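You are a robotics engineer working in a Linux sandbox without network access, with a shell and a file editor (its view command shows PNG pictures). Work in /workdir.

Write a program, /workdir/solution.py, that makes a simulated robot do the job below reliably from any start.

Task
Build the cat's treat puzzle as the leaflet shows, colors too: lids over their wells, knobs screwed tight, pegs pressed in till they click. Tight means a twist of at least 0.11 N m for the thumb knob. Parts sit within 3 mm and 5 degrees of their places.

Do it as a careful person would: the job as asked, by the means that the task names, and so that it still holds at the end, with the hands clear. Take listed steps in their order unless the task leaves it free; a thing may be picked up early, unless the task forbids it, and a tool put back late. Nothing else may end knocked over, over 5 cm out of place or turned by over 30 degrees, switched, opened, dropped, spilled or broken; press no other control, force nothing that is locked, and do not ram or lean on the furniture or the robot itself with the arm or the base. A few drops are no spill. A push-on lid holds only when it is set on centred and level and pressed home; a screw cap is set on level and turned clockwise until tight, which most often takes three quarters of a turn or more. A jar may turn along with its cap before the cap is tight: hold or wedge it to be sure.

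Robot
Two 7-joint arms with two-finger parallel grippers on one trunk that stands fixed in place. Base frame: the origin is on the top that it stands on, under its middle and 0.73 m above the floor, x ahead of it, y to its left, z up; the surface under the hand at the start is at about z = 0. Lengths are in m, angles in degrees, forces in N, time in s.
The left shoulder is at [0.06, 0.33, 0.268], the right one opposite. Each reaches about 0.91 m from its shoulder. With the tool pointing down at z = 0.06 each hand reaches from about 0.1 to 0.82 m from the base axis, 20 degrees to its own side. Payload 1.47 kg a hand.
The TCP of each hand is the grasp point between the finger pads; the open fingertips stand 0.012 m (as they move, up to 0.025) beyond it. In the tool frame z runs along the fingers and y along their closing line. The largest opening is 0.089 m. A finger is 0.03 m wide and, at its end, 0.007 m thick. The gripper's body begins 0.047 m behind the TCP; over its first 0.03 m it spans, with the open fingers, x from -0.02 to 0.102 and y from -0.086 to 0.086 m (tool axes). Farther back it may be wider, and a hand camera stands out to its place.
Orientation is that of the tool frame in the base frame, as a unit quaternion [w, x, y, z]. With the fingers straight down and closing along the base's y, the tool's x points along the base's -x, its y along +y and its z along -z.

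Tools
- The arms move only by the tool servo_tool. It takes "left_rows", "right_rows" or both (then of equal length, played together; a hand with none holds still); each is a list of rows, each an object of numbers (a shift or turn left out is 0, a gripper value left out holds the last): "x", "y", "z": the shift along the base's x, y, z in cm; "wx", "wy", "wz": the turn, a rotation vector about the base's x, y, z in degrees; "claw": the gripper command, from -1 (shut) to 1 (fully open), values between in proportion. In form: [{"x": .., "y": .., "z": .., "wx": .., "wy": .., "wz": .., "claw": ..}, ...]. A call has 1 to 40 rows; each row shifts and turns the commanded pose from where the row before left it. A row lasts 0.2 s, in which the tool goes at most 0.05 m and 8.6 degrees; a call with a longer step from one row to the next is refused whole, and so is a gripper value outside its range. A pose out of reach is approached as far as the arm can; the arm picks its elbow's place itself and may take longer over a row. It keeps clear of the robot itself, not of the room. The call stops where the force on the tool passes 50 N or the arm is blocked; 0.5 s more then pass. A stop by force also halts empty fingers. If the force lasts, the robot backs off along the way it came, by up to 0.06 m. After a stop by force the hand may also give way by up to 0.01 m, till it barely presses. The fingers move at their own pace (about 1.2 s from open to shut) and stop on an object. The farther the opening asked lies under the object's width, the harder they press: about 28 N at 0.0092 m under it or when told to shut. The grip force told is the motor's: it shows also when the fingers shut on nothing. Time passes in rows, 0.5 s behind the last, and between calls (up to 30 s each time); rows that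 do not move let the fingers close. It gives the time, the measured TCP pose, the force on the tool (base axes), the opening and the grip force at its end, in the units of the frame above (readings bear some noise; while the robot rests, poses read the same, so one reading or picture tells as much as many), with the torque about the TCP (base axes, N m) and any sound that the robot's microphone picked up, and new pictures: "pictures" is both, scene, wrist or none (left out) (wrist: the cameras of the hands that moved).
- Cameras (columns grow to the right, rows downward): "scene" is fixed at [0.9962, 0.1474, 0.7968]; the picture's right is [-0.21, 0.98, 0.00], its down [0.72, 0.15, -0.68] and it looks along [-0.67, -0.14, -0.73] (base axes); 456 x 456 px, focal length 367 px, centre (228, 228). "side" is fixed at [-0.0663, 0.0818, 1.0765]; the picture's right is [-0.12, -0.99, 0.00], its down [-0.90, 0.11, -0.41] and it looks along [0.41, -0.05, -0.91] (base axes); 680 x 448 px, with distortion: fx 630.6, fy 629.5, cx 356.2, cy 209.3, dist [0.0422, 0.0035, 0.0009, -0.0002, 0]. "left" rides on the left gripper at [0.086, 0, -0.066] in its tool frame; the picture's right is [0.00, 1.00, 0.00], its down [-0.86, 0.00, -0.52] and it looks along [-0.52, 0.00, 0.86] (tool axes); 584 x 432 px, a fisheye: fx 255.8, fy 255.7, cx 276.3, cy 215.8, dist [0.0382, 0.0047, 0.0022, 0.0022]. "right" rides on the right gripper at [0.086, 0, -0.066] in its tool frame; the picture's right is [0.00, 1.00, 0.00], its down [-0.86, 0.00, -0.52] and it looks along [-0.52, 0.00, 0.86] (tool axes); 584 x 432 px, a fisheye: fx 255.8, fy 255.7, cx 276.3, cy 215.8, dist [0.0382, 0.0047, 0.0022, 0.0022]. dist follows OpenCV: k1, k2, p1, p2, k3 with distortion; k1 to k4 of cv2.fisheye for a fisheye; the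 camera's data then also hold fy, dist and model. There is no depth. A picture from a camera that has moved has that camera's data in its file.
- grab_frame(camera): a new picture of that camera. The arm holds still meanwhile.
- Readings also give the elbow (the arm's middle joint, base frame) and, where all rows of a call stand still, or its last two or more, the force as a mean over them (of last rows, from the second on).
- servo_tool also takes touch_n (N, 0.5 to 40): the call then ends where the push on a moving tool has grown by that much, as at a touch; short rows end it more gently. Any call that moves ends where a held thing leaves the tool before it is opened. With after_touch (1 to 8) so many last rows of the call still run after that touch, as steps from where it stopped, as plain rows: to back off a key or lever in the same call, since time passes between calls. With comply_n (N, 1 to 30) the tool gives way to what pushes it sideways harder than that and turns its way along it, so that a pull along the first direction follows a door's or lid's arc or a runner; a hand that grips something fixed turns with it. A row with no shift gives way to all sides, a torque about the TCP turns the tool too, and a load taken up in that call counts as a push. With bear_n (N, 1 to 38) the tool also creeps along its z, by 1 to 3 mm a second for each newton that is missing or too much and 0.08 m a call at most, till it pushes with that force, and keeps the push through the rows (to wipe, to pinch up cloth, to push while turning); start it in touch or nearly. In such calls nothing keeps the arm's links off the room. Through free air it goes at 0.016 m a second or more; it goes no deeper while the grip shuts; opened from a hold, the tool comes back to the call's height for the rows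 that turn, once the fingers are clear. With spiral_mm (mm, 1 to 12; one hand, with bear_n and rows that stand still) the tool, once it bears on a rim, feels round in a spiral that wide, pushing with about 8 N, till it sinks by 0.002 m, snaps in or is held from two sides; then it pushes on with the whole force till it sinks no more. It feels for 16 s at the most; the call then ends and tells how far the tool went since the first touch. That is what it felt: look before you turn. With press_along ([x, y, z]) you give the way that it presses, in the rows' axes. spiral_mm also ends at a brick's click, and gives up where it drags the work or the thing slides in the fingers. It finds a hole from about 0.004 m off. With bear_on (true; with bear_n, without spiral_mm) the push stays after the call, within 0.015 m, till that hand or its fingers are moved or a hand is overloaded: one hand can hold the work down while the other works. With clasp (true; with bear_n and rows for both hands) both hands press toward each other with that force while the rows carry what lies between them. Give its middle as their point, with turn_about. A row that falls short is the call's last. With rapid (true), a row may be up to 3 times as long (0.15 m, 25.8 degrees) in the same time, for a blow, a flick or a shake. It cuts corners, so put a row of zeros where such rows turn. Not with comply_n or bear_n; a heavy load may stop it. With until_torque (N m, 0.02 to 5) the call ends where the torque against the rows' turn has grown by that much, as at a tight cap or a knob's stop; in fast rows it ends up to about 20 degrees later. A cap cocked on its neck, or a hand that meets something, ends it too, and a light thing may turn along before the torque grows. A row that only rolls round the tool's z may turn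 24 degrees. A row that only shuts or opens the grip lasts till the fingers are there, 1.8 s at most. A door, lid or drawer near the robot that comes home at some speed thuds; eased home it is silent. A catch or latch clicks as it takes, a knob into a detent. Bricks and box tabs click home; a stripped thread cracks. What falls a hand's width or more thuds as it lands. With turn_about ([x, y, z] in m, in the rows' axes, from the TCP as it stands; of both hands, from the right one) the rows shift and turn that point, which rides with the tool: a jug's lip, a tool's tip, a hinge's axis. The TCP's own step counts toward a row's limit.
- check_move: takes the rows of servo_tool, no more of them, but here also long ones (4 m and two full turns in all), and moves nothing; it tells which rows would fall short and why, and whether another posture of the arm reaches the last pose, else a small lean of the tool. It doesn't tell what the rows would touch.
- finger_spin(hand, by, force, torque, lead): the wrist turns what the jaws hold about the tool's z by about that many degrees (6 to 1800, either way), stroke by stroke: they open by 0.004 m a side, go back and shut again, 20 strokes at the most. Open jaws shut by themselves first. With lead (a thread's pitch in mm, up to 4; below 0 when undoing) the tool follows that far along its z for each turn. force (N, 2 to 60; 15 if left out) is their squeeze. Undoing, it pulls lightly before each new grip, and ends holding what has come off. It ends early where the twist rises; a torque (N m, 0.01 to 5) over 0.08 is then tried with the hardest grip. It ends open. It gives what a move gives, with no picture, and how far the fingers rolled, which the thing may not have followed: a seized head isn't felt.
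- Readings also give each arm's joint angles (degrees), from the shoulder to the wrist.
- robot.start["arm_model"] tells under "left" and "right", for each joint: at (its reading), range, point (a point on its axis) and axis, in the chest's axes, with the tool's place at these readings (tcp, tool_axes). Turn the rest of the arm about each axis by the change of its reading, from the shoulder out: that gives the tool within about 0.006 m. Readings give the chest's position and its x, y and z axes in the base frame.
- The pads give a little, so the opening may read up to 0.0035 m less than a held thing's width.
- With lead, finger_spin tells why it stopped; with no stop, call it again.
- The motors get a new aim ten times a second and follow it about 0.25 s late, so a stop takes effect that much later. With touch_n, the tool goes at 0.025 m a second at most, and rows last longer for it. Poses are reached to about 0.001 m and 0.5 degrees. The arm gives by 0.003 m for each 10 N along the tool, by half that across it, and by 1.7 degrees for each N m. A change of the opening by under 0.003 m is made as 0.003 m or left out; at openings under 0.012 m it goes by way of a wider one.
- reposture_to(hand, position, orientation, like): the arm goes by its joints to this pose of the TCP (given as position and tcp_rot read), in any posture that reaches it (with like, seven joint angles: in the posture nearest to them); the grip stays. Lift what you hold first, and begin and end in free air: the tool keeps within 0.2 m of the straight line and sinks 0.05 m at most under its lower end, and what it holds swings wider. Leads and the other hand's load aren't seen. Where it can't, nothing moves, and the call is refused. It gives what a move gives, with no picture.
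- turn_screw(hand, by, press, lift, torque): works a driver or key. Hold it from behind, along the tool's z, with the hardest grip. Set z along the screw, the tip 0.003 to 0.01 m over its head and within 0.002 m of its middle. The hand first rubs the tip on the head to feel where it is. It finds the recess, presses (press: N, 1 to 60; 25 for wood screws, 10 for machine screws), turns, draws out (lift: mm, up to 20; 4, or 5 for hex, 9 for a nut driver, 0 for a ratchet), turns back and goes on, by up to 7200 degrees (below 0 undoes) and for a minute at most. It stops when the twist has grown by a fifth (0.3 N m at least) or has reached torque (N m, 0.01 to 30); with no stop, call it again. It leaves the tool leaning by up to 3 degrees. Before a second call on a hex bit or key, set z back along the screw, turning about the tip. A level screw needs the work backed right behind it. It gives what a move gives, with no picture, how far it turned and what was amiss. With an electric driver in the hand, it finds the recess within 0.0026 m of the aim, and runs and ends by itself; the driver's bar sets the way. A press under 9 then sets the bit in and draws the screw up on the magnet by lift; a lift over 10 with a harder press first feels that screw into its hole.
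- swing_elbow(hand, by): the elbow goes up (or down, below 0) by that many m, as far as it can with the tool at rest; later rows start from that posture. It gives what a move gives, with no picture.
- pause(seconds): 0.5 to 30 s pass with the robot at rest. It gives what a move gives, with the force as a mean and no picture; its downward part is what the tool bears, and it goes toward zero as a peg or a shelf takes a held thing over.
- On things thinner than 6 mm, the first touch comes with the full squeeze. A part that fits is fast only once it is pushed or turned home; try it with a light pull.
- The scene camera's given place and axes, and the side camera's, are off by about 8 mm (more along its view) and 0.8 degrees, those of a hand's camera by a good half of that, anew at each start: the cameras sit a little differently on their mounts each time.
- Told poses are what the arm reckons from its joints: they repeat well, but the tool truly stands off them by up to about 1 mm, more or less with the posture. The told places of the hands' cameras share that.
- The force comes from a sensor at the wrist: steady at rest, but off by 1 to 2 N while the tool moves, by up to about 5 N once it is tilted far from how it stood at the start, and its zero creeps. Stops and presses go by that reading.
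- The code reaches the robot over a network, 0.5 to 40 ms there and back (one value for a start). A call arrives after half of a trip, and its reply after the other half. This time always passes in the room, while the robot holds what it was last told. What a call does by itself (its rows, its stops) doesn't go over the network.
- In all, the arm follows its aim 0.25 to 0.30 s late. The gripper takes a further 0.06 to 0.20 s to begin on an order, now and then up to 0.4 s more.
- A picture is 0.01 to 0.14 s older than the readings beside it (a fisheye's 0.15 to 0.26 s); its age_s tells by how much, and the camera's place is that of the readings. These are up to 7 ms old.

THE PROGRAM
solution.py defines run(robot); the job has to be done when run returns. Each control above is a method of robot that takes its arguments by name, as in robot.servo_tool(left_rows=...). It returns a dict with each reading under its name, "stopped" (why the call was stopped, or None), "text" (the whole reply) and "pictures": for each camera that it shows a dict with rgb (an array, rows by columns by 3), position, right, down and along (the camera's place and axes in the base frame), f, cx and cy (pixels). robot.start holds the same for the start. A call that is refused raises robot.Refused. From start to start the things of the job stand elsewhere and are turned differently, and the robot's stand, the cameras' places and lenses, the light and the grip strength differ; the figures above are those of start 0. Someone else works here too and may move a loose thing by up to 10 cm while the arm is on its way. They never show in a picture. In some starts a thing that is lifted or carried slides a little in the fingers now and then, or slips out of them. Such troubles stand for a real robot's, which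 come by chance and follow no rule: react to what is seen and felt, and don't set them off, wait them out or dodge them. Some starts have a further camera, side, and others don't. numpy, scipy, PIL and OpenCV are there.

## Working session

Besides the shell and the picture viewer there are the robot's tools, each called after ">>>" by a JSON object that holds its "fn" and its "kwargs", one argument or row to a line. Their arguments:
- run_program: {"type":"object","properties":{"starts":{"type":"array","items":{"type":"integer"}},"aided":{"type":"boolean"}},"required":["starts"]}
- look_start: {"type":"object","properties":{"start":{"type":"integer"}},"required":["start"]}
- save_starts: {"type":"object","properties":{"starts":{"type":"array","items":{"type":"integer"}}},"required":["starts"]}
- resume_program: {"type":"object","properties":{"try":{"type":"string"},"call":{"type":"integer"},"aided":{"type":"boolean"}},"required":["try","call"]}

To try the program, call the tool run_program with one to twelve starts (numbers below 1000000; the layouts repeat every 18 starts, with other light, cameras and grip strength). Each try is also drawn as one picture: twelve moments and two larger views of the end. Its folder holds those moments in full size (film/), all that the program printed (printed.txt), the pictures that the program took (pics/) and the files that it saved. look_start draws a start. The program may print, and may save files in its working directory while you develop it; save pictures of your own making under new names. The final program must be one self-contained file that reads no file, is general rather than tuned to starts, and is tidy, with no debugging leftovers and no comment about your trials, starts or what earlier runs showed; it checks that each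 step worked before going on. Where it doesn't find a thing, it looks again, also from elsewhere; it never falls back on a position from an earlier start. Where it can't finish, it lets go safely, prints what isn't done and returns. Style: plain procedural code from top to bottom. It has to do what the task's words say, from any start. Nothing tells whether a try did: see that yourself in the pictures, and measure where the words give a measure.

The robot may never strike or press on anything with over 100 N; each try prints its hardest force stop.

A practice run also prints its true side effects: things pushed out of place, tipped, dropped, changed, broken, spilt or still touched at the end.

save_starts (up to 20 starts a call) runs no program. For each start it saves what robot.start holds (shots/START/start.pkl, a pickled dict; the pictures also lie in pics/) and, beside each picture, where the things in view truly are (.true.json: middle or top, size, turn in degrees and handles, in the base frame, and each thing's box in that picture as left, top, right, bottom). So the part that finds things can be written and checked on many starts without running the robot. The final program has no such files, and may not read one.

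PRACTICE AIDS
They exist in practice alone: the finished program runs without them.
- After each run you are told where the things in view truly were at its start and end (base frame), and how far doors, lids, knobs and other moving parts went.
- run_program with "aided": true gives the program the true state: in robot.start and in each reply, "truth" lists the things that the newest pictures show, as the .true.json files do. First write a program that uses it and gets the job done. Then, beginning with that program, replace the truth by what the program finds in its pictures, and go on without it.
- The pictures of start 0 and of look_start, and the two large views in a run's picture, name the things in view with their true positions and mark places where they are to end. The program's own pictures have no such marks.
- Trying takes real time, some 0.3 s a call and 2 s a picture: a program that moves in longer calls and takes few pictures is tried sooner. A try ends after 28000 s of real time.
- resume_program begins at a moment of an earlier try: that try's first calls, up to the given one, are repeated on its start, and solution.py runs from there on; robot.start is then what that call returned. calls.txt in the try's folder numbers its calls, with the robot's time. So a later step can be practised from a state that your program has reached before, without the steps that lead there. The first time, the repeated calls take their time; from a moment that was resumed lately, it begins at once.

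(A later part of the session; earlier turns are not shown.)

```bash
cd /workdir/w && cat src/20_cam.py src/30_scene.py
```

```text
# ---------------------------------------------------------------- cameras

def as_view(hand, picture):
    """A hand camera's picture, with the hands' poses and openings and the camera's pose that follows from them."""
    view = dict(picture, hand=hand, hands={name: (tool_pose(name), opening_of(name)) for name in HANDS})
    return mounted(view, state["mount"][hand])


def mounted(view, mount):
    """The view with its camera off its nominal place by a shift and a turn in the camera's own axes."""
    nominal = chained(view["hands"][view["hand"]][0], (CAMERA_IN_TOOL, CAMERA_TURN))
    return dict(view, pose=chained(nominal, nudged((np.zeros(3), np.eye(3)), mount)))


def shoot(hand):
    command("pause", seconds=0.6)
    return as_view(hand, command("grab_frame", camera=hand)["pictures"][hand])


def fisheye_gain(view, angle):
    return np.polyval(np.r_[view["dist"][::-1], 1.0], angle ** 2)


def pixels_of(view, points):
    local = (np.asarray(points) - view["pose"][0]) @ view["pose"][1]
    radius = np.hypot(local[..., 0], local[..., 1]) + 1e-12
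    angle = np.arctan2(radius, local[..., 2])
    scale = (angle * fisheye_gain(view, angle) / radius)[..., None]
    return local[..., :2] * scale * [view["f"], view["fy"]] + [view["cx"], view["cy"]]


def rays_of(view, pixels):
    flat = (np.asarray(pixels, float) - [view["cx"], view["cy"]]) / [view["f"], view["fy"]]
    radius = np.linalg.norm(flat, axis=-1, keepdims=True) + 1e-12
    angle = radius
    for _ in range(6):
        angle = radius / fisheye_gain(view, angle)
    return np.concatenate([flat / radius * np.sin(angle), np.cos(angle)], -1) @ view["pose"][1].T


def points_at_height(view, pixels, z):
    rays = rays_of(view, pixels)
    return view["pose"][0] + rays * ((z - view["pose"][0][2]) / np.minimum(rays[..., 2:], -1e-3))


def paint_hull(mask, view, points, value=1):
    """Fills the outline of those points that lie before the camera."""
    points = points[unit(points - view["pose"][0]) @ view["pose"][1][:, 2] > 0.1]
    if len(points) > 2:
        cv2.fillConvexPoly(mask, cv2.convexHull(np.round(pixels_of(view, points)).astype(np.int32)), value)


def open_pixels(view, margin=3, parts=()):
    """The pixels inside the lens circle that neither the camera's own hand nor the given parts hide."""
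    height, width = view["rgb"].shape[:2]
    rows, columns = np.mgrid[:height, :width]
    hidden = (np.hypot(columns - view["cx"], rows - view["cy"]) > 1.1 * view["f"]).astype(np.uint8)
    tool, opening = view["hands"][view["hand"]]
    for low, high in hand_boxes(opening)[:11]:
        paint_hull(hidden, view, placed(tool, box_points(low, high, 0.02)))
    for part in parts:
        for _, points in KINDS[part["kind"]]["pieces"]:
            paint_hull(hidden, view, placed(part["pose"], points))
    hidden[[0, -1]] = 1
    hidden[:, [0, -1]] = 1
    return cv2.dilate(hidden, np.ones((2 * margin + 1,) * 2, np.uint8)) == 0


def sampled(image, pixels):
    """The image at these pixels, interpolated; 0 outside."""
    if not pixels.size:
        return np.zeros(pixels.shape[:-1] + image.shape[2:], np.float32)
    grid = pixels.astype(np.float32).reshape(len(pixels), -1, 2)
    values = cv2.remap(np.asarray(image, np.float32), grid, None, cv2.INTER_LINEAR)
    return values.reshape(pixels.shape[:-1] + image.shape[2:])


def edges_near(image, pixels, normals, reach):
    """Where the image rises most steeply along each normal, how steeply, and whether within reach."""
    offsets = np.arange(-reach - 0.5, reach + 0.51, 0.5)
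    profile = sampled(image, pixels[:, None] + offsets[:, None] * normals[:, None])
    slope = profile[:, 2:] - profile[:, :-2]
    best = slope.argmax(1)
    inner = np.clip(best, 1, slope.shape[1] - 2)
    before, peak, after = (slope[np.arange(len(best)), inner + k] for k in (-1, 0, 1))
    fine = np.clip(0.5 * (before - after) / np.minimum(before - 2 * peak + after, -1e-9), -1, 1)
    return pixels + (offsets[inner + 1] + 0.5 * fine)[:, None] * normals, peak, best == inner


def looking_at(target, distance, yaw, pitch):
    """The tool's pose that puts the target in the middle of its camera's picture."""
    rotation = pointing(yaw, pitch)
    return np.asarray(target) - rotation @ (CAMERA_IN_TOOL + distance * CAMERA_AXIS), rotation


# ---------------------------------------------------------------- wooden plates with holes: the base and the rack

def rim_of(centre, half, shape):
    """Points on the rim of an opening, and the directions from there onto the wood."""
    if shape == "round":
        outward = ring(1.0, count=24)
        return outward * half + [*centre, 0], outward
    half = np.r_[np.ones(2) * half, 0]
    sides = ring(1.0, count=4).round()
    along = np.linspace(-0.7, 0.7, 6) if half[1] < 0.05 else np.linspace(-0.9, 0.9, 30)
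    points = [(side + s * np.cross(UP, side)) * half + [*centre, 0] for side in sides for s in along]
    return np.array(points), np.repeat(sides, len(along), 0)


def rims_of(plate):
    rims = [rim_of(*opening) for opening in plate[1]]
    points, outward = rim_of((0, 0), plate[0], "square")
    rims.append((points, -outward))
    return np.vstack([rim[0] for rim in rims]), np.vstack([rim[1] for rim in rims])


def wood_at(plate, xy):
    """1 where a point in the plane of the plate's top lies on its wood, else 0."""
    wood = (np.abs(xy) < plate[0]).all(-1)
    for centre, half, shape in plate[1]:
        wood &= np.linalg.norm(xy - centre, ord=2 if shape == "round" else np.inf, axis=-1) > half
    return wood.astype(np.float32)


def detail_of(image, weight, blur=6):
    """The image less its local mean, where it has weight."""
    mean = cv2.GaussianBlur(image * weight, (0, 0), blur) / (cv2.GaussianBlur(weight, (0, 0), blur) + 1e-3)
    return (image - mean) * weight


def match_plate(view, plate, centre, span, yaws, heights):
    """The pose at which the plate's pattern of holes best matches the picture, and how well."""
    cell = 0.002
    redness = np.log(view["rgb"][..., 0] + 12.0)
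    usable = open_pixels(view, margin=10)
    reach = np.arange(-96, 97) * cell
    local = np.stack(np.meshgrid(reach, reach, indexing="ij"), -1)
    patterns = []
    for yaw in yaws:
        xy = local @ turn(0, 0, yaw)[:2, :2]
        patterns.append(detail_of(wood_at(plate, xy), (np.abs(xy) < plate[0] + 0.008).all(-1).astype(np.float32)))
    wide = np.arange(-96 - int(span / cell), 97 + int(span / cell)) * cell
    best = (None, -1.0)
    for z in heights:
        grid = np.stack(np.meshgrid(centre[0] + wide, centre[1] + wide, [z], indexing="ij"), -1)[:, :, 0]
        pixels = pixels_of(view, grid)
        detail = np.tanh(3 * detail_of(sampled(redness, pixels), sampled(usable, pixels)))
        for yaw, pattern in zip(yaws, patterns):
            scores = cv2.matchTemplate(detail, pattern, cv2.TM_CCORR) / (pattern ** 2).sum()
            i, j = np.unravel_index(scores.argmax(), scores.shape)
            if scores[i, j] > best[1]:
                best = ((grid[i + 96, j + 96], turn(0, 0, yaw)), float(scores[i, j]))
    return best


def rim_edges(view, pose, rims, reach, usable):
    """The rim points that show as an edge in the picture: (points, their pixels, the edges' normals)."""
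    points, outward = rims
    pixels = pixels_of(view, placed(pose, points))
    along = unit(pixels_of(view, placed(pose, points + 1e-4 * np.cross(outward, UP))) - pixels)
    normals = along[:, ::-1] * [1, -1]
    normals *= np.sign(((pixels_of(view, placed(pose, points + 1e-4 * outward)) - pixels) * normals).sum(1))[:, None]
    red = cv2.GaussianBlur(view["rgb"][..., 0].astype(np.float32), (0, 0), 0.7)
    found, slope, within = edges_near(red, pixels, normals, reach)
    keep = within & (slope > 1 + 0.05 * sampled(red, found + 2 * normals)) & (sampled(usable, pixels) > 0.99)
    return points[keep], found[keep], normals[keep]


def rim_errors(view, pose, edges):
    points, found, normals = edges
    return ((pixels_of(view, placed(pose, points)) - found) * normals).sum(1)


def fit_rims(views, pose, rims, usable, reaches, stiffness):
    """Moves the pose till the rims lie on the pictures' edges; gives it and, for each picture, the edges that agree."""
    def errors(change):
        misses = [rim_errors(view, nudged(pose, change), found) for view, found in zip(views, edges)]
        return np.concatenate(misses + [change * stiffness])

    change = np.zeros(6)
    for reach in reaches:
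        edges = [rim_edges(view, nudged(pose, change), rims, reach, mask) for view, mask in zip(views, usable)]
        change = least_squares(errors, change, loss="cauchy", f_scale=max(0.3, reach / 6), x_scale=1e-3, max_nfev=25).x
    pose = nudged(pose, change)
    return pose, [tuple(column[np.abs(rim_errors(view, pose, found)) < 0.7] for column in found)
                  for view, found in zip(views, edges)]


def fit_mount(hand, sightings):
    """Solves for the camera's place on its hand, and for the base's pose as this arm reckons it."""
    def errors(values):
        pose = nudged(state["base"], values[6:])
        misses = [rim_errors(mounted(view, values[:6]), pose, edges) for view, edges in sightings]
        return np.concatenate(misses + [values[:6] * 20, values[9:11] * 1000])

    fit = least_squares(errors, np.zeros(12), loss="soft_l1", f_scale=0.3, x_scale=1e-3)
    state["mount"][hand] = fit.x[:6]
    return nudged(state["base"], fit.x[6:]), float(np.median(np.abs(fit.fun)))


def sight_base(view):
    """The base's rims in a picture from a camera that may not be calibrated yet, or None."""
    (position, rotation), yaw = state["base"], heading(state["base"][1][:, 0])
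    pose, score = match_plate(view, BASE, position, 0.03, yaw + np.arange(-3, 3.1, 1.5),
                             position[2] + np.arange(-0.012, 0.0121, 0.004))
    pose, (edges,) = fit_rims([view], pose, rims_of(BASE), [open_pixels(view, margin=14)], (6, 4, 3, 2), 10)
    return (pose, edges) if len(edges[0]) > 150 else None


# ---------------------------------------------------------------- keeping clear of things

def solid(pose, centre, half, is_round=False):
    """A box, or a cylinder about z, with its middle at a point of the given frame."""
    return (placed(pose, np.array(centre, float)), pose[1]), np.array(half, float), is_round


def distance_to(body, points):
    (position, rotation), half, is_round = body
    local = (points - position) @ rotation
    if is_round:
        over = np.c_[np.hypot(local[:, 0], local[:, 1]) - half[0], np.abs(local[:, 2]) - half[2]]
    else:
        over = np.abs(local) - half
    return np.linalg.norm(np.maximum(over, 0), axis=1) + np.minimum(over.max(1), 0)


def ground():
    """What parts may lie on: the table, the mat and the base."""
    return [solid(state["board"], (0, 0, -MAT_THICKNESS - 0.1), (3, 3, 0.1)),
            solid(state["board"], (0, 0, -0.05), (*MAT_HALF, 0.05)),
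            solid(state["base"], (0, 0, -0.05), (*BASE[0], 0.05))]


def fixtures():
    """The racks, the leaflet, the gear beside the board, the camera pole and the arms' own columns."""
    board, room = state["board"], (np.zeros(3), np.eye(3))
    leaflet = chained(board, (LEAFLET_FOOT, turn(0, LEAFLET_LEAN, 0)))
    bodies = [solid(board, RACK_TOP - [0, 0, 0.02], (*RACK[0], 0.02)),
              solid(board, STAND_TOP - [0, 0, 0.02], (*STAND_HALF, 0.02)),
              solid(leaflet, (0.05, 0, 0.153), (0.05, 0.225, 0.155)),
              solid(board, (0.35, 0, 0.07), (0.05, 0.212, 0.09)),
              solid(board, (-0.17, 0.70, 0), (0.17, 0.25, 0.08)),
              solid(board, (0.10, 0.85, 0), (0.15, 0.30, 0.25)),
              solid(board, (-0.08, -0.62, 0), (0.11, 0.14, 0.05)),
              solid(room, (0, 0, 0.4), (0.06, 0.06, 0.4), True)]
    bodies += [solid(state["base"], (*xy, 0), (0.005, 0.005, STUD_HEIGHT), True) for xy in STUDS]
    for hand in HANDS:
        x, y, z = state["shoulder"][hand]
        bodies += [solid(room, (x, y, 0), (0.065, 0.065, 0.02), True), solid(room, (x, y, 0), (0.048, 0.048, z), True),
                   solid(room, (x, y, z), (0.08, 0.08, 0.08), True)]
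    return bodies


def solids_of(part):
    return [solid(part["pose"], *body) for body in KINDS[part["kind"]]["solids"]]


def obstacles(*ignored):
    """The fixtures and all parts that are not in a hand, but for the ignored ones."""
    skipped = [*ignored, *state["held"].values()]
    return fixtures() + [body for part in state["parts"] if not any(part is other for other in skipped)
                         for body in solids_of(part)]


def hand_solids(tool, opening):
    return [solid(tool, (low + high) / 2, np.abs(high - low) / 2) for low, high in hand_boxes(opening)]


def surroundings(hand, *ignored):
    """All that a hand has to keep clear of; till the parts are found, also wherever they might be."""
    other = OTHER[hand]
    bodies = ground() + obstacles(*ignored) + hand_solids(tool_pose(other), opening_of(other))
    if other in state["held"]:
        bodies += solids_of(state["held"][other])
    if not state["surveyed"]:
        bodies.append(solid(state["board"], (0, 0, 0), (1, 1, TALLEST_LOOSE)))
    return bodies


@functools.lru_cache(maxsize=64)
def hand_points(opening):
    boxes = hand_boxes(opening)
    return np.vstack([box_points(low, high, 0.006 if k < 4 else 0.014 if k < 14 else 0.03)
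                      for k, (low, high) in enumerate(boxes)])


def clearance(points, bodies, enough=0.05):
    """The least distance between the points and the bodies, up to what is enough."""
    low, high = points.min(0) - enough, points.max(0) + enough
    least = enough
    for body in bodies:
        extent = np.abs(body[0][1]) @ body[1]
        if (body[0][0] + extent > low).all() and (body[0][0] - extent < high).all():
            least = min(least, distance_to(body, points).min())
    return least


def moving_points(hand, opening=None):
    """The hand, as it is or opened this far, and what it holds, in the tool frame."""
    points = hand_points(opening_of(hand))
    if opening is not None:
        points = np.vstack([points, hand_points(opening)])
    part = state["held"].get(hand)
    if part is not None:
        points = np.vstack([points, placed(part["grip"], KINDS[part["kind"]]["outline"])])
    return points


def along(poses, step=0.02, swing=10.0):
    """Closely spaced poses on the straight lines through the given ones."""
    for start, end in zip(poses, poses[1:]):
        shift, rotation = end[0] - start[0], turn_between(start[1], end[1])
        count = 1 + int(max(np.linalg.norm(shift) / step, np.linalg.norm(rotation) / swing))
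        for share in np.arange(1, count + 1) / count:
            yield start[0] + share * shift, turn(share * rotation) @ start[1]


def route(hand, goal, opening):
    """The poses of the lowest clear way to the goal: up, over and down."""
    start, joints = tool_pose(hand), reading(hand, "joint angles")
    points, bodies = moving_points(hand, opening), surroundings(hand)
    lowest = min(start[0][2], goal[0][2])
    best = (-1.0, None)
    for height in np.arange(lowest, max(0.36, lowest + 0.01), 0.015):
        first, last = (shifted(pose, UP * max(0.0, height - pose[0][2])) for pose in (start, goal))
        over = [first, *winding(hand, first, last, joints)]
        room = ROUTE_ROOM
        for pose in itertools.chain([first, last], along(over)):
            room = min(room, clearance(placed(pose, points), bodies, ROUTE_ROOM))
            if room <= best[0]:
                break
        if room > best[0]:
            best = (room, over + [goal])
        if room >= ROUTE_ROOM:
            break
    return best[1]


def travel(hand, goal, opening=None):
    """Takes the hand to the goal, clear of everything known; tells whether it got there."""
    loaded = hand in state["held"]
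    move(hand, *route(hand, goal, opening), step=0.025 if loaded else 0.04, swing=7.0 if loaded else 8.0,
         opening=opening)
    return near(hand, goal)


def posture_room(hand, pose):
    """How far the tightest joint stays from its end at this pose, in the usual posture."""
    joints = easy_joints(hand, pose)
    return -90.0 if joints is None else joint_room(hand, joints)


def effort(hand, pose):
    """How far the arm's joints have to turn to get to the pose."""
    joints = easy_joints(hand, pose)
    return np.inf if joints is None else float(np.abs(joints - reading(hand, "joint angles")).max())


def park(hand):
    """Takes the hand out of the other's way, to its own end of the board, with the arm in its usual posture."""
    goal = (state["shoulder"][hand] * [1, 1, 0] + [0.36, 0.07 * SIDE[hand], 0.30], pointing(90 * SIDE[hand]))
    if not near(hand, goal, 0.02, 10):
        travel(hand, goal)
    if effort(hand, goal) > 70 and tool_pose(hand)[0][2] > 0.2:
        x, y, z, w = Rotation.from_matrix(goal[1]).as_quat()
        with contextlib.suppress(state["robot"].Refused):
            command("reposture_to", hand=hand, position=goal[0].tolist(), orientation=[w, x, y, z],
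                    like=easy_joints(hand, goal).tolist())


def hidden_from(position, target, bodies):
    sight = np.linspace(position, target + unit(position - target) * 0.015, 40)
    return clearance(sight, bodies, 0.01) < 0.003


def viewpoints(hand, target, distance, ignored=(), pitches=(-20, 0, 15), apart_from=None):
    """Clear poses from which the hand's camera sees the target, the handiest first."""
    points, bodies, screens = moving_points(hand), surroundings(hand), obstacles(*ignored)
    options = []
    for yaw, pitch in itertools.product(range(0, 360, 30), pitches):
        pose = looking_at(target, distance, yaw, pitch)
        camera = placed(pose, CAMERA_IN_TOOL)
        if clearance(placed(pose, points), bodies, 0.02) >= 0.02 and posture_room(hand, pose) > 8:
            cost = effort(hand, pose) + 300 * hidden_from(camera, np.asarray(target), screens)
            if apart_from is not None:
                cost += 0.5 * np.linalg.norm(turn_between(pose[1], apart_from[1]))
                cost += 4000 * max(0.0, 0.09 - np.linalg.norm(camera - placed(apart_from, CAMERA_IN_TOOL)))
            options.append((cost, pose))
    return [pose for _, pose in sorted(options, key=lambda option: option[0])]


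# ---------------------------------------------------------------- finding the base and the board

def find_base(views):
    """Sets the base's rough pose from the picture that shows it best; tells whether one does."""
    matches = [match_plate(view, BASE, (0.4, 0.0), 0.3, np.arange(0, 360, 4), [MAT_THICKNESS + BASE_THICKNESS]) for view in views]
    pose, score = max(matches, key=lambda match: match[1])
    state["base"] = pose
    state["board"] = shifted(pose, -UP * BASE_THICKNESS)
    return score > 0.4


def calibrate(hand):
    """Looks at the base from several sides to find where the hand's camera really sits.

    Gives the base's pose as this arm reckons it and the pictures, or None.
    """
    sightings = []
    tours = [(0, -22, 0.26), (50, 18, 0.27), (100, -25, 0.22), (170, -12, 0.25), (110, 20, 0.28), (60, -10, 0.22),
             (20, 5, 0.28), (140, -15, 0.28)]
    for yaw, pitch, distance in tours:
        yaw = SIDE[hand] * yaw + heading(state["base"][1][:, 0])
        if travel(hand, looking_at(state["base"][0], distance, yaw, pitch)):
            view = shoot(hand)
            sighting = sight_base(view)
            if sighting is not None:
                sightings.append((view, sighting[1]))
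        if len(sightings) >= 5:
            pose, error = fit_mount(hand, sightings)
            if error < 0.3:
                return pose, [mounted(view, state["mount"][hand]) for view, _ in sightings]
    return None


def find_board(hand):
    """Sets the board's pose from its peg rack; tells whether the rack was seen."""
    guess = placed(state["board"], RACK_TOP)
    yaw = heading(state["base"][1][:, 0])
    for distance in (0.26, 0.34):
        for pose in viewpoints(hand, guess, distance, pitches=(-20,))[:3]:
            if not travel(hand, pose):
                continue
            view = shoot(hand)
            rack, score = match_plate(view, RACK, guess, 0.12, yaw + np.arange(-30, 31, 2), [guess[2]])
            rack, (edges,) = fit_rims([view], rack, rims_of(RACK), [open_pixels(view)], (4, 3, 2),
                                      np.array([0, 0, 3e3, 1e5, 1e5, 0]))
            if score > 0.4 and len(edges[0]) > 100:
                state["board"] = chained((rack[0] * [1, 1, 0] + guess * UP, rack[1]), (-RACK_TOP, np.eye(3)))
                return True
    return False


def begin(robot):
    start = robot.start
    state.clear()
    state.update({"robot": robot, "reading": start, "parts": [], "held": {}, "surveyed": False,
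                  "last seen": np.zeros(3), "heard": "",
                  "balance": {hand: (0.0, 0.0, 130.0) for hand in HANDS},
                  "mount": {hand: np.zeros(6) for hand in HANDS},
                  "chest": (np.array(start["chest position"]), np.array(start["chest axes"]).T)})
    state["shoulder"] = {hand: arm_at(hand, np.zeros(7))[1][0] for hand in HANDS}
```

```bash
cd /workdir/w && cat src/40_parts.py
```

```text
# ---------------------------------------------------------------- seeing the parts

def mat_pixels(view):
    """Pixels that show the mat, but for the few on parts that lie there."""
    grid = box_points((*(0.015 - MAT_HALF), 0.001), (*(MAT_HALF - 0.015), 0.001), 0.01)
    points = placed(state["board"], grid)
    points = points[np.linalg.norm(points - view["pose"][0], axis=1) < 0.4]
    pixels = pixels_of(view, points[in_sight(view, points, ground()[2:] + fixtures()[:3])])
    return pixels[sampled(open_pixels(view), pixels) > 0.9]


def tints_of(view):
    """For each colour, how surely each pixel shows it (0 to 1). The blue mat sets the white balance."""
    if "tints" not in view:
        smooth = cv2.GaussianBlur(view["rgb"].astype(np.float32), (0, 0), 0.8) + 3
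        r, b, light = np.log(smooth[..., 0] / smooth[..., 1]), np.log(smooth[..., 2] / smooth[..., 1]), smooth.mean(2)
        mat = mat_pixels(view)
        if len(mat) > 300:
            state["balance"][view["hand"]] = (np.median(sampled(r, mat)) + 0.2, np.median(sampled(b, mat)) - 0.165,
                                              np.percentile(sampled(light, mat), 75))
        red_cast, blue_cast, level = state["balance"][view["hand"]]
        r, b, light = r - red_cast, b - blue_cast, light / level
        rules = {"teal": (np.interp(light, (0.8, 1.4), (-0.45, -0.13)) - r, 0.04 - 0.2 * r - abs(b), 0.16 - abs(b)),
                 "green": (-0.14 - r, -0.23 - b),
                 "orange": (r - 0.40, -0.30 - b, r + 0.32 * b - 0.2, light - 0.3),
                 "red": (r - 0.42, b + 0.22, 0.42 - b),
                 "yellow": (-0.33 - r - b, r + 0.16, 0.02 - 0.32 * b - r, -0.28 - b),
                 "blue": (b - 0.25, -0.04 - r, b + 0.6 * r - 0.11),
                 "purple": (b - 0.2, r - 0.02, b - 0.7 * r),
                 "white": (0.1 - abs(r), 0.1 - abs(b), (light - 0.42) / 3),
                 "brown": (r - 0.1, 0.02 - b, 0.56 - r, 1.5 * (r + 0.6 * b - 0.07), (0.95 - light) / 3),
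                 "wood": (r - 0.04, -0.1 - b, 0.38 - r, b + 0.65)}
        view["tints"] = {name: np.clip(0.5 + 8 * np.minimum.reduce(rule), 0, 1) for name, rule in rules.items()}
        view["glare"] = np.clip((smooth.max(2) - 235) / 25, 0, 0.8)
        view["soft"] = cv2.GaussianBlur(view["rgb"].astype(np.float32), (0, 0), 0.6)
    return view["tints"]


def crosses(body, origin, points):
    """Whether the line of sight from the origin to each point passes through the body."""
    (position, rotation), half, is_round = body
    half = half - 0.0008
    start, ray = (origin - position) @ rotation, (points - origin) @ rotation + 1e-12
    first, second = (-half - start) / ray, (half - start) / ray
    enter, leave = np.minimum(first, second).max(1), np.maximum(first, second).min(1)
    if is_round:
        square = (ray[:, :2] ** 2).sum(1)
        middle = -(ray[:, :2] @ start[:2]) / square
        spread = np.sqrt(np.maximum(middle ** 2 - (start[:2] @ start[:2] - half[0] ** 2) / square, 0))
        enter, leave = np.maximum(enter, middle - spread), np.minimum(leave, middle + spread)
    return np.maximum(enter, 0) < np.minimum(leave, 1)


def screens_for(view, part):
    """What can stand between the camera and the part."""
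    origin, middle = view["pose"][0], middle_of(part)
    bodies = ground()[1:] + obstacles(part, *part.get("twins", ()))
    for hand, (tool, opening) in view["hands"].items():
        boxes = hand_solids(tool, opening + 0.002)[:11 if hand == view["hand"] else None]
        bodies += [(pose, half + 0.001, False) for pose, half, _ in boxes]
    sight = np.linspace(origin, middle, 16)
    return [body for body in bodies if distance_to(body, sight).min() < 0.07]


def in_sight(view, points, screens):
    pixels = pixels_of(view, points)
    seen = (np.linalg.norm(pixels - [view["cx"], view["cy"]], axis=1) < 1.1 * view["f"])
    seen &= ((pixels > 3) & (pixels < np.array(view["rgb"].shape[1::-1]) - 4)).all(1)
    for body in screens:
        seen &= ~crosses(body, view["pose"][0], points)
    return seen


def contour_of(view, part, screens):
    """The part's visible outlines and hole rims, as (colour, is a hole, points, outward normals)."""
    kind, pose = KINDS[part["kind"]], part["pose"]
    loops = [(colour, False, points) for colour, points in kind["pieces"]]
    if (view["pose"][0] - middle_of(part)) @ pose[1][:, 2] > 0.03:
        loops += [(None, True, ring(radius) + centre) for centre, radius in kind["holes"]]
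    screens = screens + solids_of(part)
    contour = []
    for colour, is_hole, points in loops:
        pixels = pixels_of(view, placed(pose, points))
        hull = cv2.convexHull(pixels.astype(np.float32), returnPoints=False)[:, 0]
        hull = np.r_[hull, hull[0]]
        length = np.r_[0, np.cumsum(np.linalg.norm(np.diff(pixels[hull], axis=0), axis=1))]
        stops = np.linspace(0, length[-1], int(np.clip(length[-1] / 3, 10, 90)), endpoint=False)
        here, ahead = (np.stack([np.interp(stops + s, length, points[hull, k]) for k in range(3)], -1)
                       for s in (0.1, 0.3))
        normals = unit(pixels_of(view, placed(pose, ahead)) - pixels_of(view, placed(pose, here)))[:, ::-1] * [1, -1]
        seen = in_sight(view, placed(pose, here), screens)
        contour.append((colour or part["colour"], is_hole, here[seen], normals[seen] * (-1 if is_hole else 1)))
    return [loop for loop in contour if len(loop[2])]


def edge_profiles(view, part, screens, offsets):
    """The contour's points, pixels and normals, and along each normal the slope and its trust as the part's edge."""
    tints, wider, found = tints_of(view), np.arange(offsets[0] - 2.5, offsets[-1] + 2.6, 0.5), []
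    for colour, is_hole, points, normals in contour_of(view, part, screens):
        pixels = pixels_of(view, placed(part["pose"], points))
        lines = pixels[:, None] + wider[:, None] * normals[:, None]
        shades = sampled(view["soft"], lines)
        tint = np.maximum(sampled(tints[colour], lines), sampled(view["glare"], lines) * (colour in GLOSSY))
        change = (shades[:, 2:] - shades[:, :-2])[:, 4:-4]
        slope = np.maximum(-change.sum(2), 0) / 1.7 if is_hole else np.linalg.norm(change, axis=2)
        contrast = np.tanh(slope / (3 + 0.1 * shades[:, 5:-5].mean(2)))
        inside, outside = np.maximum(tint[:, :-10], tint[:, 2:-8]), np.minimum(tint[:, 8:-2], tint[:, 10:])
        trust = contrast * (0.25 + 0.75 * inside) * (1 if is_hole else 1 - 0.6 * outside)
        found.append((points, pixels, normals, slope, trust))
    return [np.concatenate(column) for column in zip(*found)]


def common_shift(normals, trust, offsets):
    """How far along each normal the edge lies for that shift of the whole contour which suits most."""
    steps = np.arange(offsets[1], offsets[-1])
    shifts = np.stack(np.meshgrid(steps, steps), -1).reshape(-1, 2)
    shifts = shifts[np.linalg.norm(shifts, axis=1) <= offsets[-2]]
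    broad = cv2.GaussianBlur(trust.astype(np.float32), (13, 1), 2.0)
    columns = np.round(2 * (shifts @ normals.T - offsets[0])).astype(int)
    support = broad[np.arange(len(normals)), columns].sum(1) * (1 - 0.1 * (shifts ** 2).sum(1) / offsets[-1] ** 2)
    return normals @ shifts[support.argmax()]


def contour_edges(view, part, screens, reach):
    """For each contour point the best edge along its normal: (points, edge pixels, normals, trust)."""
    offsets = np.arange(-reach - 0.5, reach + 0.6, 0.5)
    profiles = edge_profiles(view, part, screens, offsets)
    if not profiles:
        return np.zeros((0, 3)), np.zeros((0, 2)), np.zeros((0, 2)), np.zeros(0)
    points, pixels, normals, slope, trust = profiles
    trust = trust * (slope >= np.roll(slope, 1, 1)) * (slope >= np.roll(slope, -1, 1))
    trust[:, [0, -1]] = 0
    expected = common_shift(normals, trust, offsets)[:, None] if reach > 3 else 0
    best = (trust * np.exp(-0.5 * ((offsets - expected) / 3) ** 2))[:, 1:-1].argmax(1) + 1
    rows = np.arange(len(best))
    before, peak, after = (slope[rows, best + k] for k in (-1, 0, 1))
    fine = np.clip(0.5 * (before - after) / np.minimum(before - 2 * peak + after, -1e-9), -1, 1)
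    return points, pixels + (offsets[best] + 0.5 * fine)[:, None] * normals, normals, trust[rows, best]


def middle_of(part):
    return placed(part["pose"], KINDS[part["kind"]]["middle"])


def fitted(part, views, reaches=(8, 5, 3, 2), slack=(0.02, 0.02, 0.02, 30, 30, 30), axes=(UPRIGHT, UPRIGHT)):
    """The part moved till its contour lies on the pictures' edges, with the share that does as its score.

    slack tells how far its middle may be off and it may be turned, along the first and about the second axes.
    """
    middle = KINDS[part["kind"]]["middle"]
    start = (middle_of(part), part["pose"][1])
    stiffness = 1.5 / np.r_[slack[:3], np.radians(slack[3:])]
    screens = [screens_for(view, part) for view in views]

    def pose_for(change):
        return chained(nudged(start, np.r_[axes[0] @ change[:3], axes[1] @ change[3:]]), (-middle, np.eye(3)))

    def misses(change):
        return np.concatenate([rim_errors(view, pose_for(change), found[:3]) for view, found in zip(views, edges)])

    change = np.zeros(6)
    for reach in reaches:
        edges = [contour_edges(view, dict(part, pose=pose_for(change)), bodies, reach)
                 for view, bodies in zip(views, screens)]
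        trust = np.concatenate([found[3] for found in edges])
        for _ in range(4):
            errors = misses(change)
            slopes = np.stack([(misses(change + step) - errors) / 1e-5 for step in 1e-5 * np.eye(6)], 1)
            weights = trust ** 2 / (1 + (errors / (0.25 * reach)) ** 2)
            change = change - np.linalg.solve(slopes.T @ (weights[:, None] * slopes) + np.diag(stiffness ** 2),
                                              slopes.T @ (weights * errors) + stiffness ** 2 * change)
    agree = trust * np.exp(-0.5 * misses(change) ** 2)
    scores = [share.sum() / (len(share) + 10) for share in np.split(agree, np.cumsum([len(e[3]) for e in edges])[:-1])]
    return dict(part, pose=pose_for(change), score=float(agree.sum() / (len(agree) + 10)), scores=scores)


def turned(part, rotation):
    """The part turned about its middle, in its own axes."""
    middle = KINDS[part["kind"]]["middle"]
    return dict(part, pose=chained(part["pose"], (middle - rotation @ middle, rotation)))


def best_fit(part, views):
    """The best fit of the part and of those turns of it that look alike."""
    options = [part] + [turned(part, rotation) for rotation in KINDS[part["kind"]]["alike"]]
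    return max((fitted(option, views, slack=(0.02, 0.02, 0.004, 10, 10, 30)) for option in options),
               key=lambda fit: fit["score"])


def levelled(part):
    """The rotation nearest to the part's at which it stands or lies level."""
    rotation = part["pose"][1]
    axis = rotation[:, 2]
    if abs(axis[2]) > 0.7 or not KINDS[part["kind"]]["solids"][0][2]:
        axis = rotation[:, np.abs(rotation[2]).argmax()]
        goal = np.sign(axis[2]) * UP
    else:
        goal = unit(axis * [1, 1, 0])
    normal = np.cross(axis, goal)
    return turn(np.degrees(np.arcsin(np.linalg.norm(normal))) * unit(normal)) @ rotation


def resting(kind, rotation, spot):
    """The pose of a part that is turned so and rests with its middle over a spot on the floor."""
    shape = KINDS[kind]
    return spot - rotation @ shape["middle"] * [1, 1, 0] - UP * (shape["outline"] @ rotation.T)[:, 2].min(), rotation


def fitted_across(part, view, axes, slack=(0.003, 0.003, 0.3, 0.3, 0.3)):
    """The part fitted to one picture, which tells its place across the line of sight but not its distance.

    The line of sight lies near the plane of the first and third of the axes. slack tells how far the part
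    may be off across it, in and out of that plane, and turned about each axis.
    """
    sight = unit(middle_of(part) - view["pose"][0])
    across = unit(np.cross(axes[:, 1], sight))
    return fitted(part, [view], (8, 4, 3, 2), (*slack[:2], 0.00005, *slack[2:]),
                  (np.array([across, np.cross(sight, across), sight]).T, axes))


def share_seen(view, part):
    points = placed(part["pose"], KINDS[part["kind"]]["outline"])
    return in_sight(view, points, screens_for(view, part)).mean()
```

```bash
cd /workdir/w && cat src/45_find.py src/50_leaflet.py
```

```text
# ---------------------------------------------------------------- finding the parts

def floor_under(point):
    """The height of the table, the mat or the base under the point."""
    tops = [(body[0][0][2] + body[1][2], body) for body in ground()]
    return max(top for top, body in tops if distance_to(body, np.array([[*point[:2], top - 0.001]]))[0] < 0)


def leans_at(point):
    """The tilts that a part may have here: none, or outward over an edge of the mat nearby."""
    local = placed(inverse(state["board"]), point)[:2]
    leans = [np.eye(3)]
    for k in np.flatnonzero(np.abs(np.abs(local) - MAT_HALF) < 0.03):
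        leans.append(turn(15 * np.sign(local[k]) * np.cross(UP, state["board"][1][:, k])))
    return leans


def paint_own(mask, view, part, value=1):
    for colour, points in KINDS[part["kind"]]["pieces"]:
        if colour is None:
            paint_hull(mask, view, placed(part["pose"], points), value)


def overlap(view, part, mask, usable):
    """How well the pieces in the part's own colour cover a mask, where the picture is usable."""
    drawn = np.zeros(mask.shape, np.uint8)
    paint_own(drawn, view, part)
    x, y, width, height = cv2.boundingRect(drawn)
    window = np.s_[max(y - 5, 0):y + height + 5, max(x - 5, 0):x + width + 5]
    drawn, mask = (drawn[window] > 0) & usable[window], mask[window] > 0
    return (drawn & mask).sum() / ((drawn | mask).sum() + 20)


def guesses_at(view, pixel, kind, colour, rest, yaws):
    """The ways in which such a part could rest with the middle of its colour at this pixel."""
    shape = KINDS[kind]
    own = np.vstack([points for tint, points in shape["pieces"] if tint is None])
    centre = (own.min(0) + own.max(0)) / 2
    height = (rest @ centre)[2] - (shape["outline"] @ rest.T)[:, 2].min()
    spot = points_at_height(view, pixel, state["board"][0][2] + height)
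    for k, lean in enumerate(leans_at(spot)):
        floor = state["board"][0][2] - 0.002 if k else floor_under(spot)
        for yaw in yaws:
            rotation = lean @ turn(0, 0, yaw) @ rest
            position = points_at_height(view, pixel, floor + height) - rotation @ centre
            yield {"kind": kind, "colour": colour, "pose": (position, rotation), "twins": loose_parts(kind, colour)}


def varied(guesses, count):
    """The first few guesses whose orientations differ clearly."""
    chosen = []
    for guess in guesses:
        if len(chosen) < count and all(np.trace(guess["pose"][1].T @ other["pose"][1]) < 2.94 for other in chosen):
            chosen.append(guess)
    return chosen


def in_work_area(point):
    x, y, _ = placed(inverse(state["board"]), point)
    return -MAT_HALF[0] - 0.09 < x < MAT_HALF[0] + 0.19 and -MAT_HALF[1] - 0.2 < y < MAT_HALF[1] + 0.09


def merit(part):
    return part["score"] + 0.3 * part["cover"]


def candidates_in(view, kind, colour, fallen):
    """Unknown parts of this kind and colour that the picture shows; fallen ones may lie in any way."""
    shape, usable = KINDS[kind], open_pixels(view)
    mask = ((tints_of(view)[colour] > 0.5) & usable).astype(np.uint8)
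    mask = cv2.morphologyEx(cv2.morphologyEx(mask, cv2.MORPH_OPEN, np.ones((2, 2))), cv2.MORPH_CLOSE, np.ones((3, 3)))
    for part in state["parts"]:
        if not part.get("doubted"):
            paint_own(mask, view, part, 0)
    mask = cv2.morphologyEx(mask, cv2.MORPH_OPEN, np.ones((3, 3)))
    _, labels, stats, centres = cv2.connectedComponentsWithStats(mask)
    standing = fixtures()[2:4] + fixtures()[7:]
    found = []
    for k in 1 + np.argsort(-stats[1:, cv2.CC_STAT_AREA])[:25]:
        spot = points_at_height(view, centres[k], state["board"][0][2] + shape["height"] / 3)
        distance = np.linalg.norm(spot - view["pose"][0])
        size = stats[k, cv2.CC_STAT_AREA] * (distance / view["f"]) ** 2 / shape["area"]
        if not (0.15 < size < 4 and distance < 0.5 and in_work_area(spot) and in_sight(view, spot[None], standing)[0]):
            continue
        blob = np.argwhere(labels == k)[:, ::-1].astype(float)
        spread = np.linalg.svd(blob - centres[k], full_matrices=False)
        lengthwise = spread[2][0] * spread[1][0] / np.sqrt(len(blob))
        seeds = [centres[k]] + ([centres[k] + lengthwise, centres[k] - lengthwise] if size > 1.3 else [])
        fits = []
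        for rest in shape["rests"][:None if fallen else 1]:
            guesses = [guess for seed in seeds for guess in guesses_at(view, seed, kind, colour, *rest)]
            for guess in guesses:
                guess["cover"] = overlap(view, guess, mask, usable)
            guesses = sorted((guess for guess in guesses if guess["cover"] > 0.2), key=lambda guess: -guess["cover"])
            fits += [fitted(guess, [view], (8, 4, 2), (0.02, 0.02, 0.002, 4, 4, 30))
                     for guess in varied(guesses, 12 if kind == "drum" else 6)]
        for fit in fits:
            fit["cover"] = overlap(view, fit, mask, usable)
        found += sorted(fits, key=merit)[-1:]
    return [part for part in found if part["cover"] > 0.3 and part["score"] > 0.2]


def loose_parts(kind, colour):
    return [part for part in state["parts"] if (part["kind"], part["colour"]) == (kind, colour) and "seat" not in part]


def forget(part):
    state["parts"] = [other for other in state["parts"] if other is not part]


def apart(first, second):
    return np.linalg.norm(middle_of(first) - middle_of(second))


def missing(kind, colour):
    sure = [part for part in state["parts"] if (part["kind"], part["colour"]) == (kind, colour)
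            and not part.get("doubted")]
    return KINDS[kind]["colours"].count(colour) - len(sure)


def take_stock(views, fallen=False):
    """Looks for all missing parts in the pictures, and enters those that fit in all that show them."""
    for kind, colour in dict.fromkeys((kind, colour) for kind in KINDS for colour in KINDS[kind]["colours"]):
        if missing(kind, colour) <= 0:
            continue
        seen, fits = [], []
        for part in sorted((part for view in views for part in candidates_in(view, kind, colour, fallen)),
                           key=merit, reverse=True):
            if len(seen) < 8 and sum(apart(part, other) < 0.015 for other in seen) < 2:
                seen.append(part)
                showing = sorted((view for view in views if share_seen(view, part) > 0.5),
                                 key=lambda view: np.linalg.norm(view["pose"][0] - middle_of(part)))
                fits += [best_fit(part, showing[:3])] if showing else []
        for fit in sorted(fits, key=merit, reverse=True):
            taken = any(apart(fit, part) < 0.015 for part in state["parts"] if not part.get("doubted"))
            if missing(kind, colour) > 0 and fit["score"] > LEAST_SCORE and not taken:
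                doubted = [part for part in loose_parts(kind, colour) if part.get("doubted")]
                if doubted:
                    forget(min(doubted, key=lambda part: apart(part, fit)))
                state["parts"].append({key: fit[key] for key in ("kind", "colour", "pose", "score")})


def notice(view, but=None):
    """Checks the loose parts near the camera against a new picture, and looks for those that have gone."""
    for part in state["parts"]:
        at_rest = "seat" not in part and not any(part is other for other in (but, *state["held"].values()))
        if at_rest and np.linalg.norm(middle_of(part) - view["pose"][0]) < 0.3 and share_seen(view, part) > 0.7:
            part["doubted"] = fitted(part, [view], (4, 2), (0.002, 0.002, 0.001, 3, 3, 5))["score"] < 0.6 * LEAST_SCORE
    take_stock([view], fallen=True)


def look_at(hand, target, distance, **options):
    """A picture of the target from a handy viewpoint, or None."""
    for farther, pitches in ((0.0, options.pop("pitches", (-20, 0, 15))), (0.06, (-35, -10, 25)), (0.14, (-35, 0, 25))):
        for pose in viewpoints(hand, target, distance + farther, pitches=pitches, **options)[:3]:
            if travel(hand, pose):
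                return shoot(hand)
    return None


def tour(hand):
    """Pictures of the hand's end of the board."""
    spots = [(-0.12, 0.22), (-0.06, 0.40), (0.13, 0.38), (0.10, 0.20)]
    views = [look_at(hand, placed(state["board"], (x, SIDE[hand] * y, 0)), 0.27, pitches=(-25,)) for x, y in spots]
    return [view for view in views if view is not None]


def survey():
    """Calibrates both cameras and finds the board and the parts; tells whether that worked."""
    views = []
    for hand in HANDS:
        park(OTHER[hand])
        calibration = calibrate(hand)
        if calibration is None:
            return False
        state["base"], pictures = calibration
        state["board"] = shifted(state["base"], -UP * BASE_THICKNESS)
        if hand == "right" and not find_board(hand):
            return False
        views += pictures[::2] + tour(hand)
    take_stock(views)
    state["surveyed"] = True
    return True


# ---------------------------------------------------------------- the leaflet

def plan_colours(view, leaflet):
    """Red and blue against green at each cup well and peg hole of the leaflet's plan, or None."""
    cell = 0.0005
    heights, sideways = np.meshgrid(np.arange(-0.02, 0.15, cell), np.arange(-0.22, 0.02, cell), indexing="ij")
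    pixels = pixels_of(view, placed(leaflet, np.stack([0 * heights, sideways, heights], -1)))
    flat = np.log(cv2.GaussianBlur(sampled(view["rgb"], pixels), (0, 0), 1.5) + 5)
    half = np.round(BASE[0] * PLAN_SCALE / cell).astype(int)
    pattern = np.pad(np.ones(2 * half, np.float32), 8)
    matches = cv2.matchTemplate(np.abs(flat[..., 0] - flat[..., 2]).clip(0, 0.6), pattern, cv2.TM_CCOEFF_NORMED)
    if matches.max() < 0.6:
        return None
    middle = np.array(np.unravel_index(matches.argmax(), matches.shape)) + half + 8
    spots = np.round(middle + np.array(CUP_WELLS + PEG_HOLES) * PLAN_SCALE / cell).astype(int)
    shades = flat[spots[:, 0], spots[:, 1]]
    return shades[:, [0, 2]] - shades[:, [1]]


def read_leaflet(hand):
    """The colour for each cup well and the kind for each peg hole, or None."""
    leaflet = chained(state["board"], (LEAFLET_FOOT, turn(0, LEAFLET_LEAN, 0)))
    poses = [pose for distance in (0.20, 0.24, 0.28)
             for pose in viewpoints(hand, placed(leaflet, PLAN_MIDDLE), distance, pitches=(0, 15))
             if pose[1] @ CAMERA_AXIS @ leaflet[1][:, 0] > 0.6]
    for pose in poses[:6]:
        colours = plan_colours(shoot(hand), leaflet) if travel(hand, pose) else None
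        if colours is not None:
            cups, pegs = colours[:3], colours[3:, 0]
            order = np.argsort(pegs)
            blue, red, yellow = np.argmin(cups[:, 0]), np.argmax(cups[:, 0]), np.argmin(cups[:, 1])
            if len({blue, red, yellow}) == 3 and pegs[order[2]] - pegs[order[1]] > 0.2:
                return ([{blue: "blue", red: "red", yellow: "yellow"}[k] for k in range(3)],
                        ["tall peg" if k in order[:2] else "short peg" for k in range(4)])
    return None


def steps_for(cup_colours, peg_kinds):
    """The leaflet's steps: which part, its seat on the base, and how far over the seat it begins to engage
    and stops sliding freely."""
    def step(kind, xy, z, engage, stop=0.0, colour=None):
        return {"kind": kind, "colour": colour or KINDS[kind]["colours"][0], "engage": engage, "stop": stop,
                "seat": (np.array([*xy, z]), turn(0, 0, 90))}

    drum_height = FORK_FLOOR - WELL_DEPTH + AXLE_RADIUS - AXLE_HEIGHT
    return ([step("lid", xy, 0, STUD_HEIGHT) for xy in LID_WELLS]
            + [step("knob", xy, KNOB_SEAT, STUD_HEIGHT - KNOB_SEAT, THREAD_START - KNOB_SEAT) for xy in STUDS]
            + [step("cup", xy, -WELL_DEPTH, WELL_DEPTH, colour=colour) for xy, colour in zip(CUP_WELLS, cup_colours)]
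            + [step(kind, xy, -TENON, TENON, CLICK_TRAVEL) for kind in ("short peg", "tall peg")
               for xy, wanted in zip(PEG_HOLES, peg_kinds) if wanted == kind]
            + [step("post", xy, -WELL_DEPTH, WELL_DEPTH) for xy in SOCKETS]
            + [step("drum", np.mean(SOCKETS, axis=0), drum_height, FORK_DEPTH + COLLAR_RADIUS - AXLE_RADIUS)])
```

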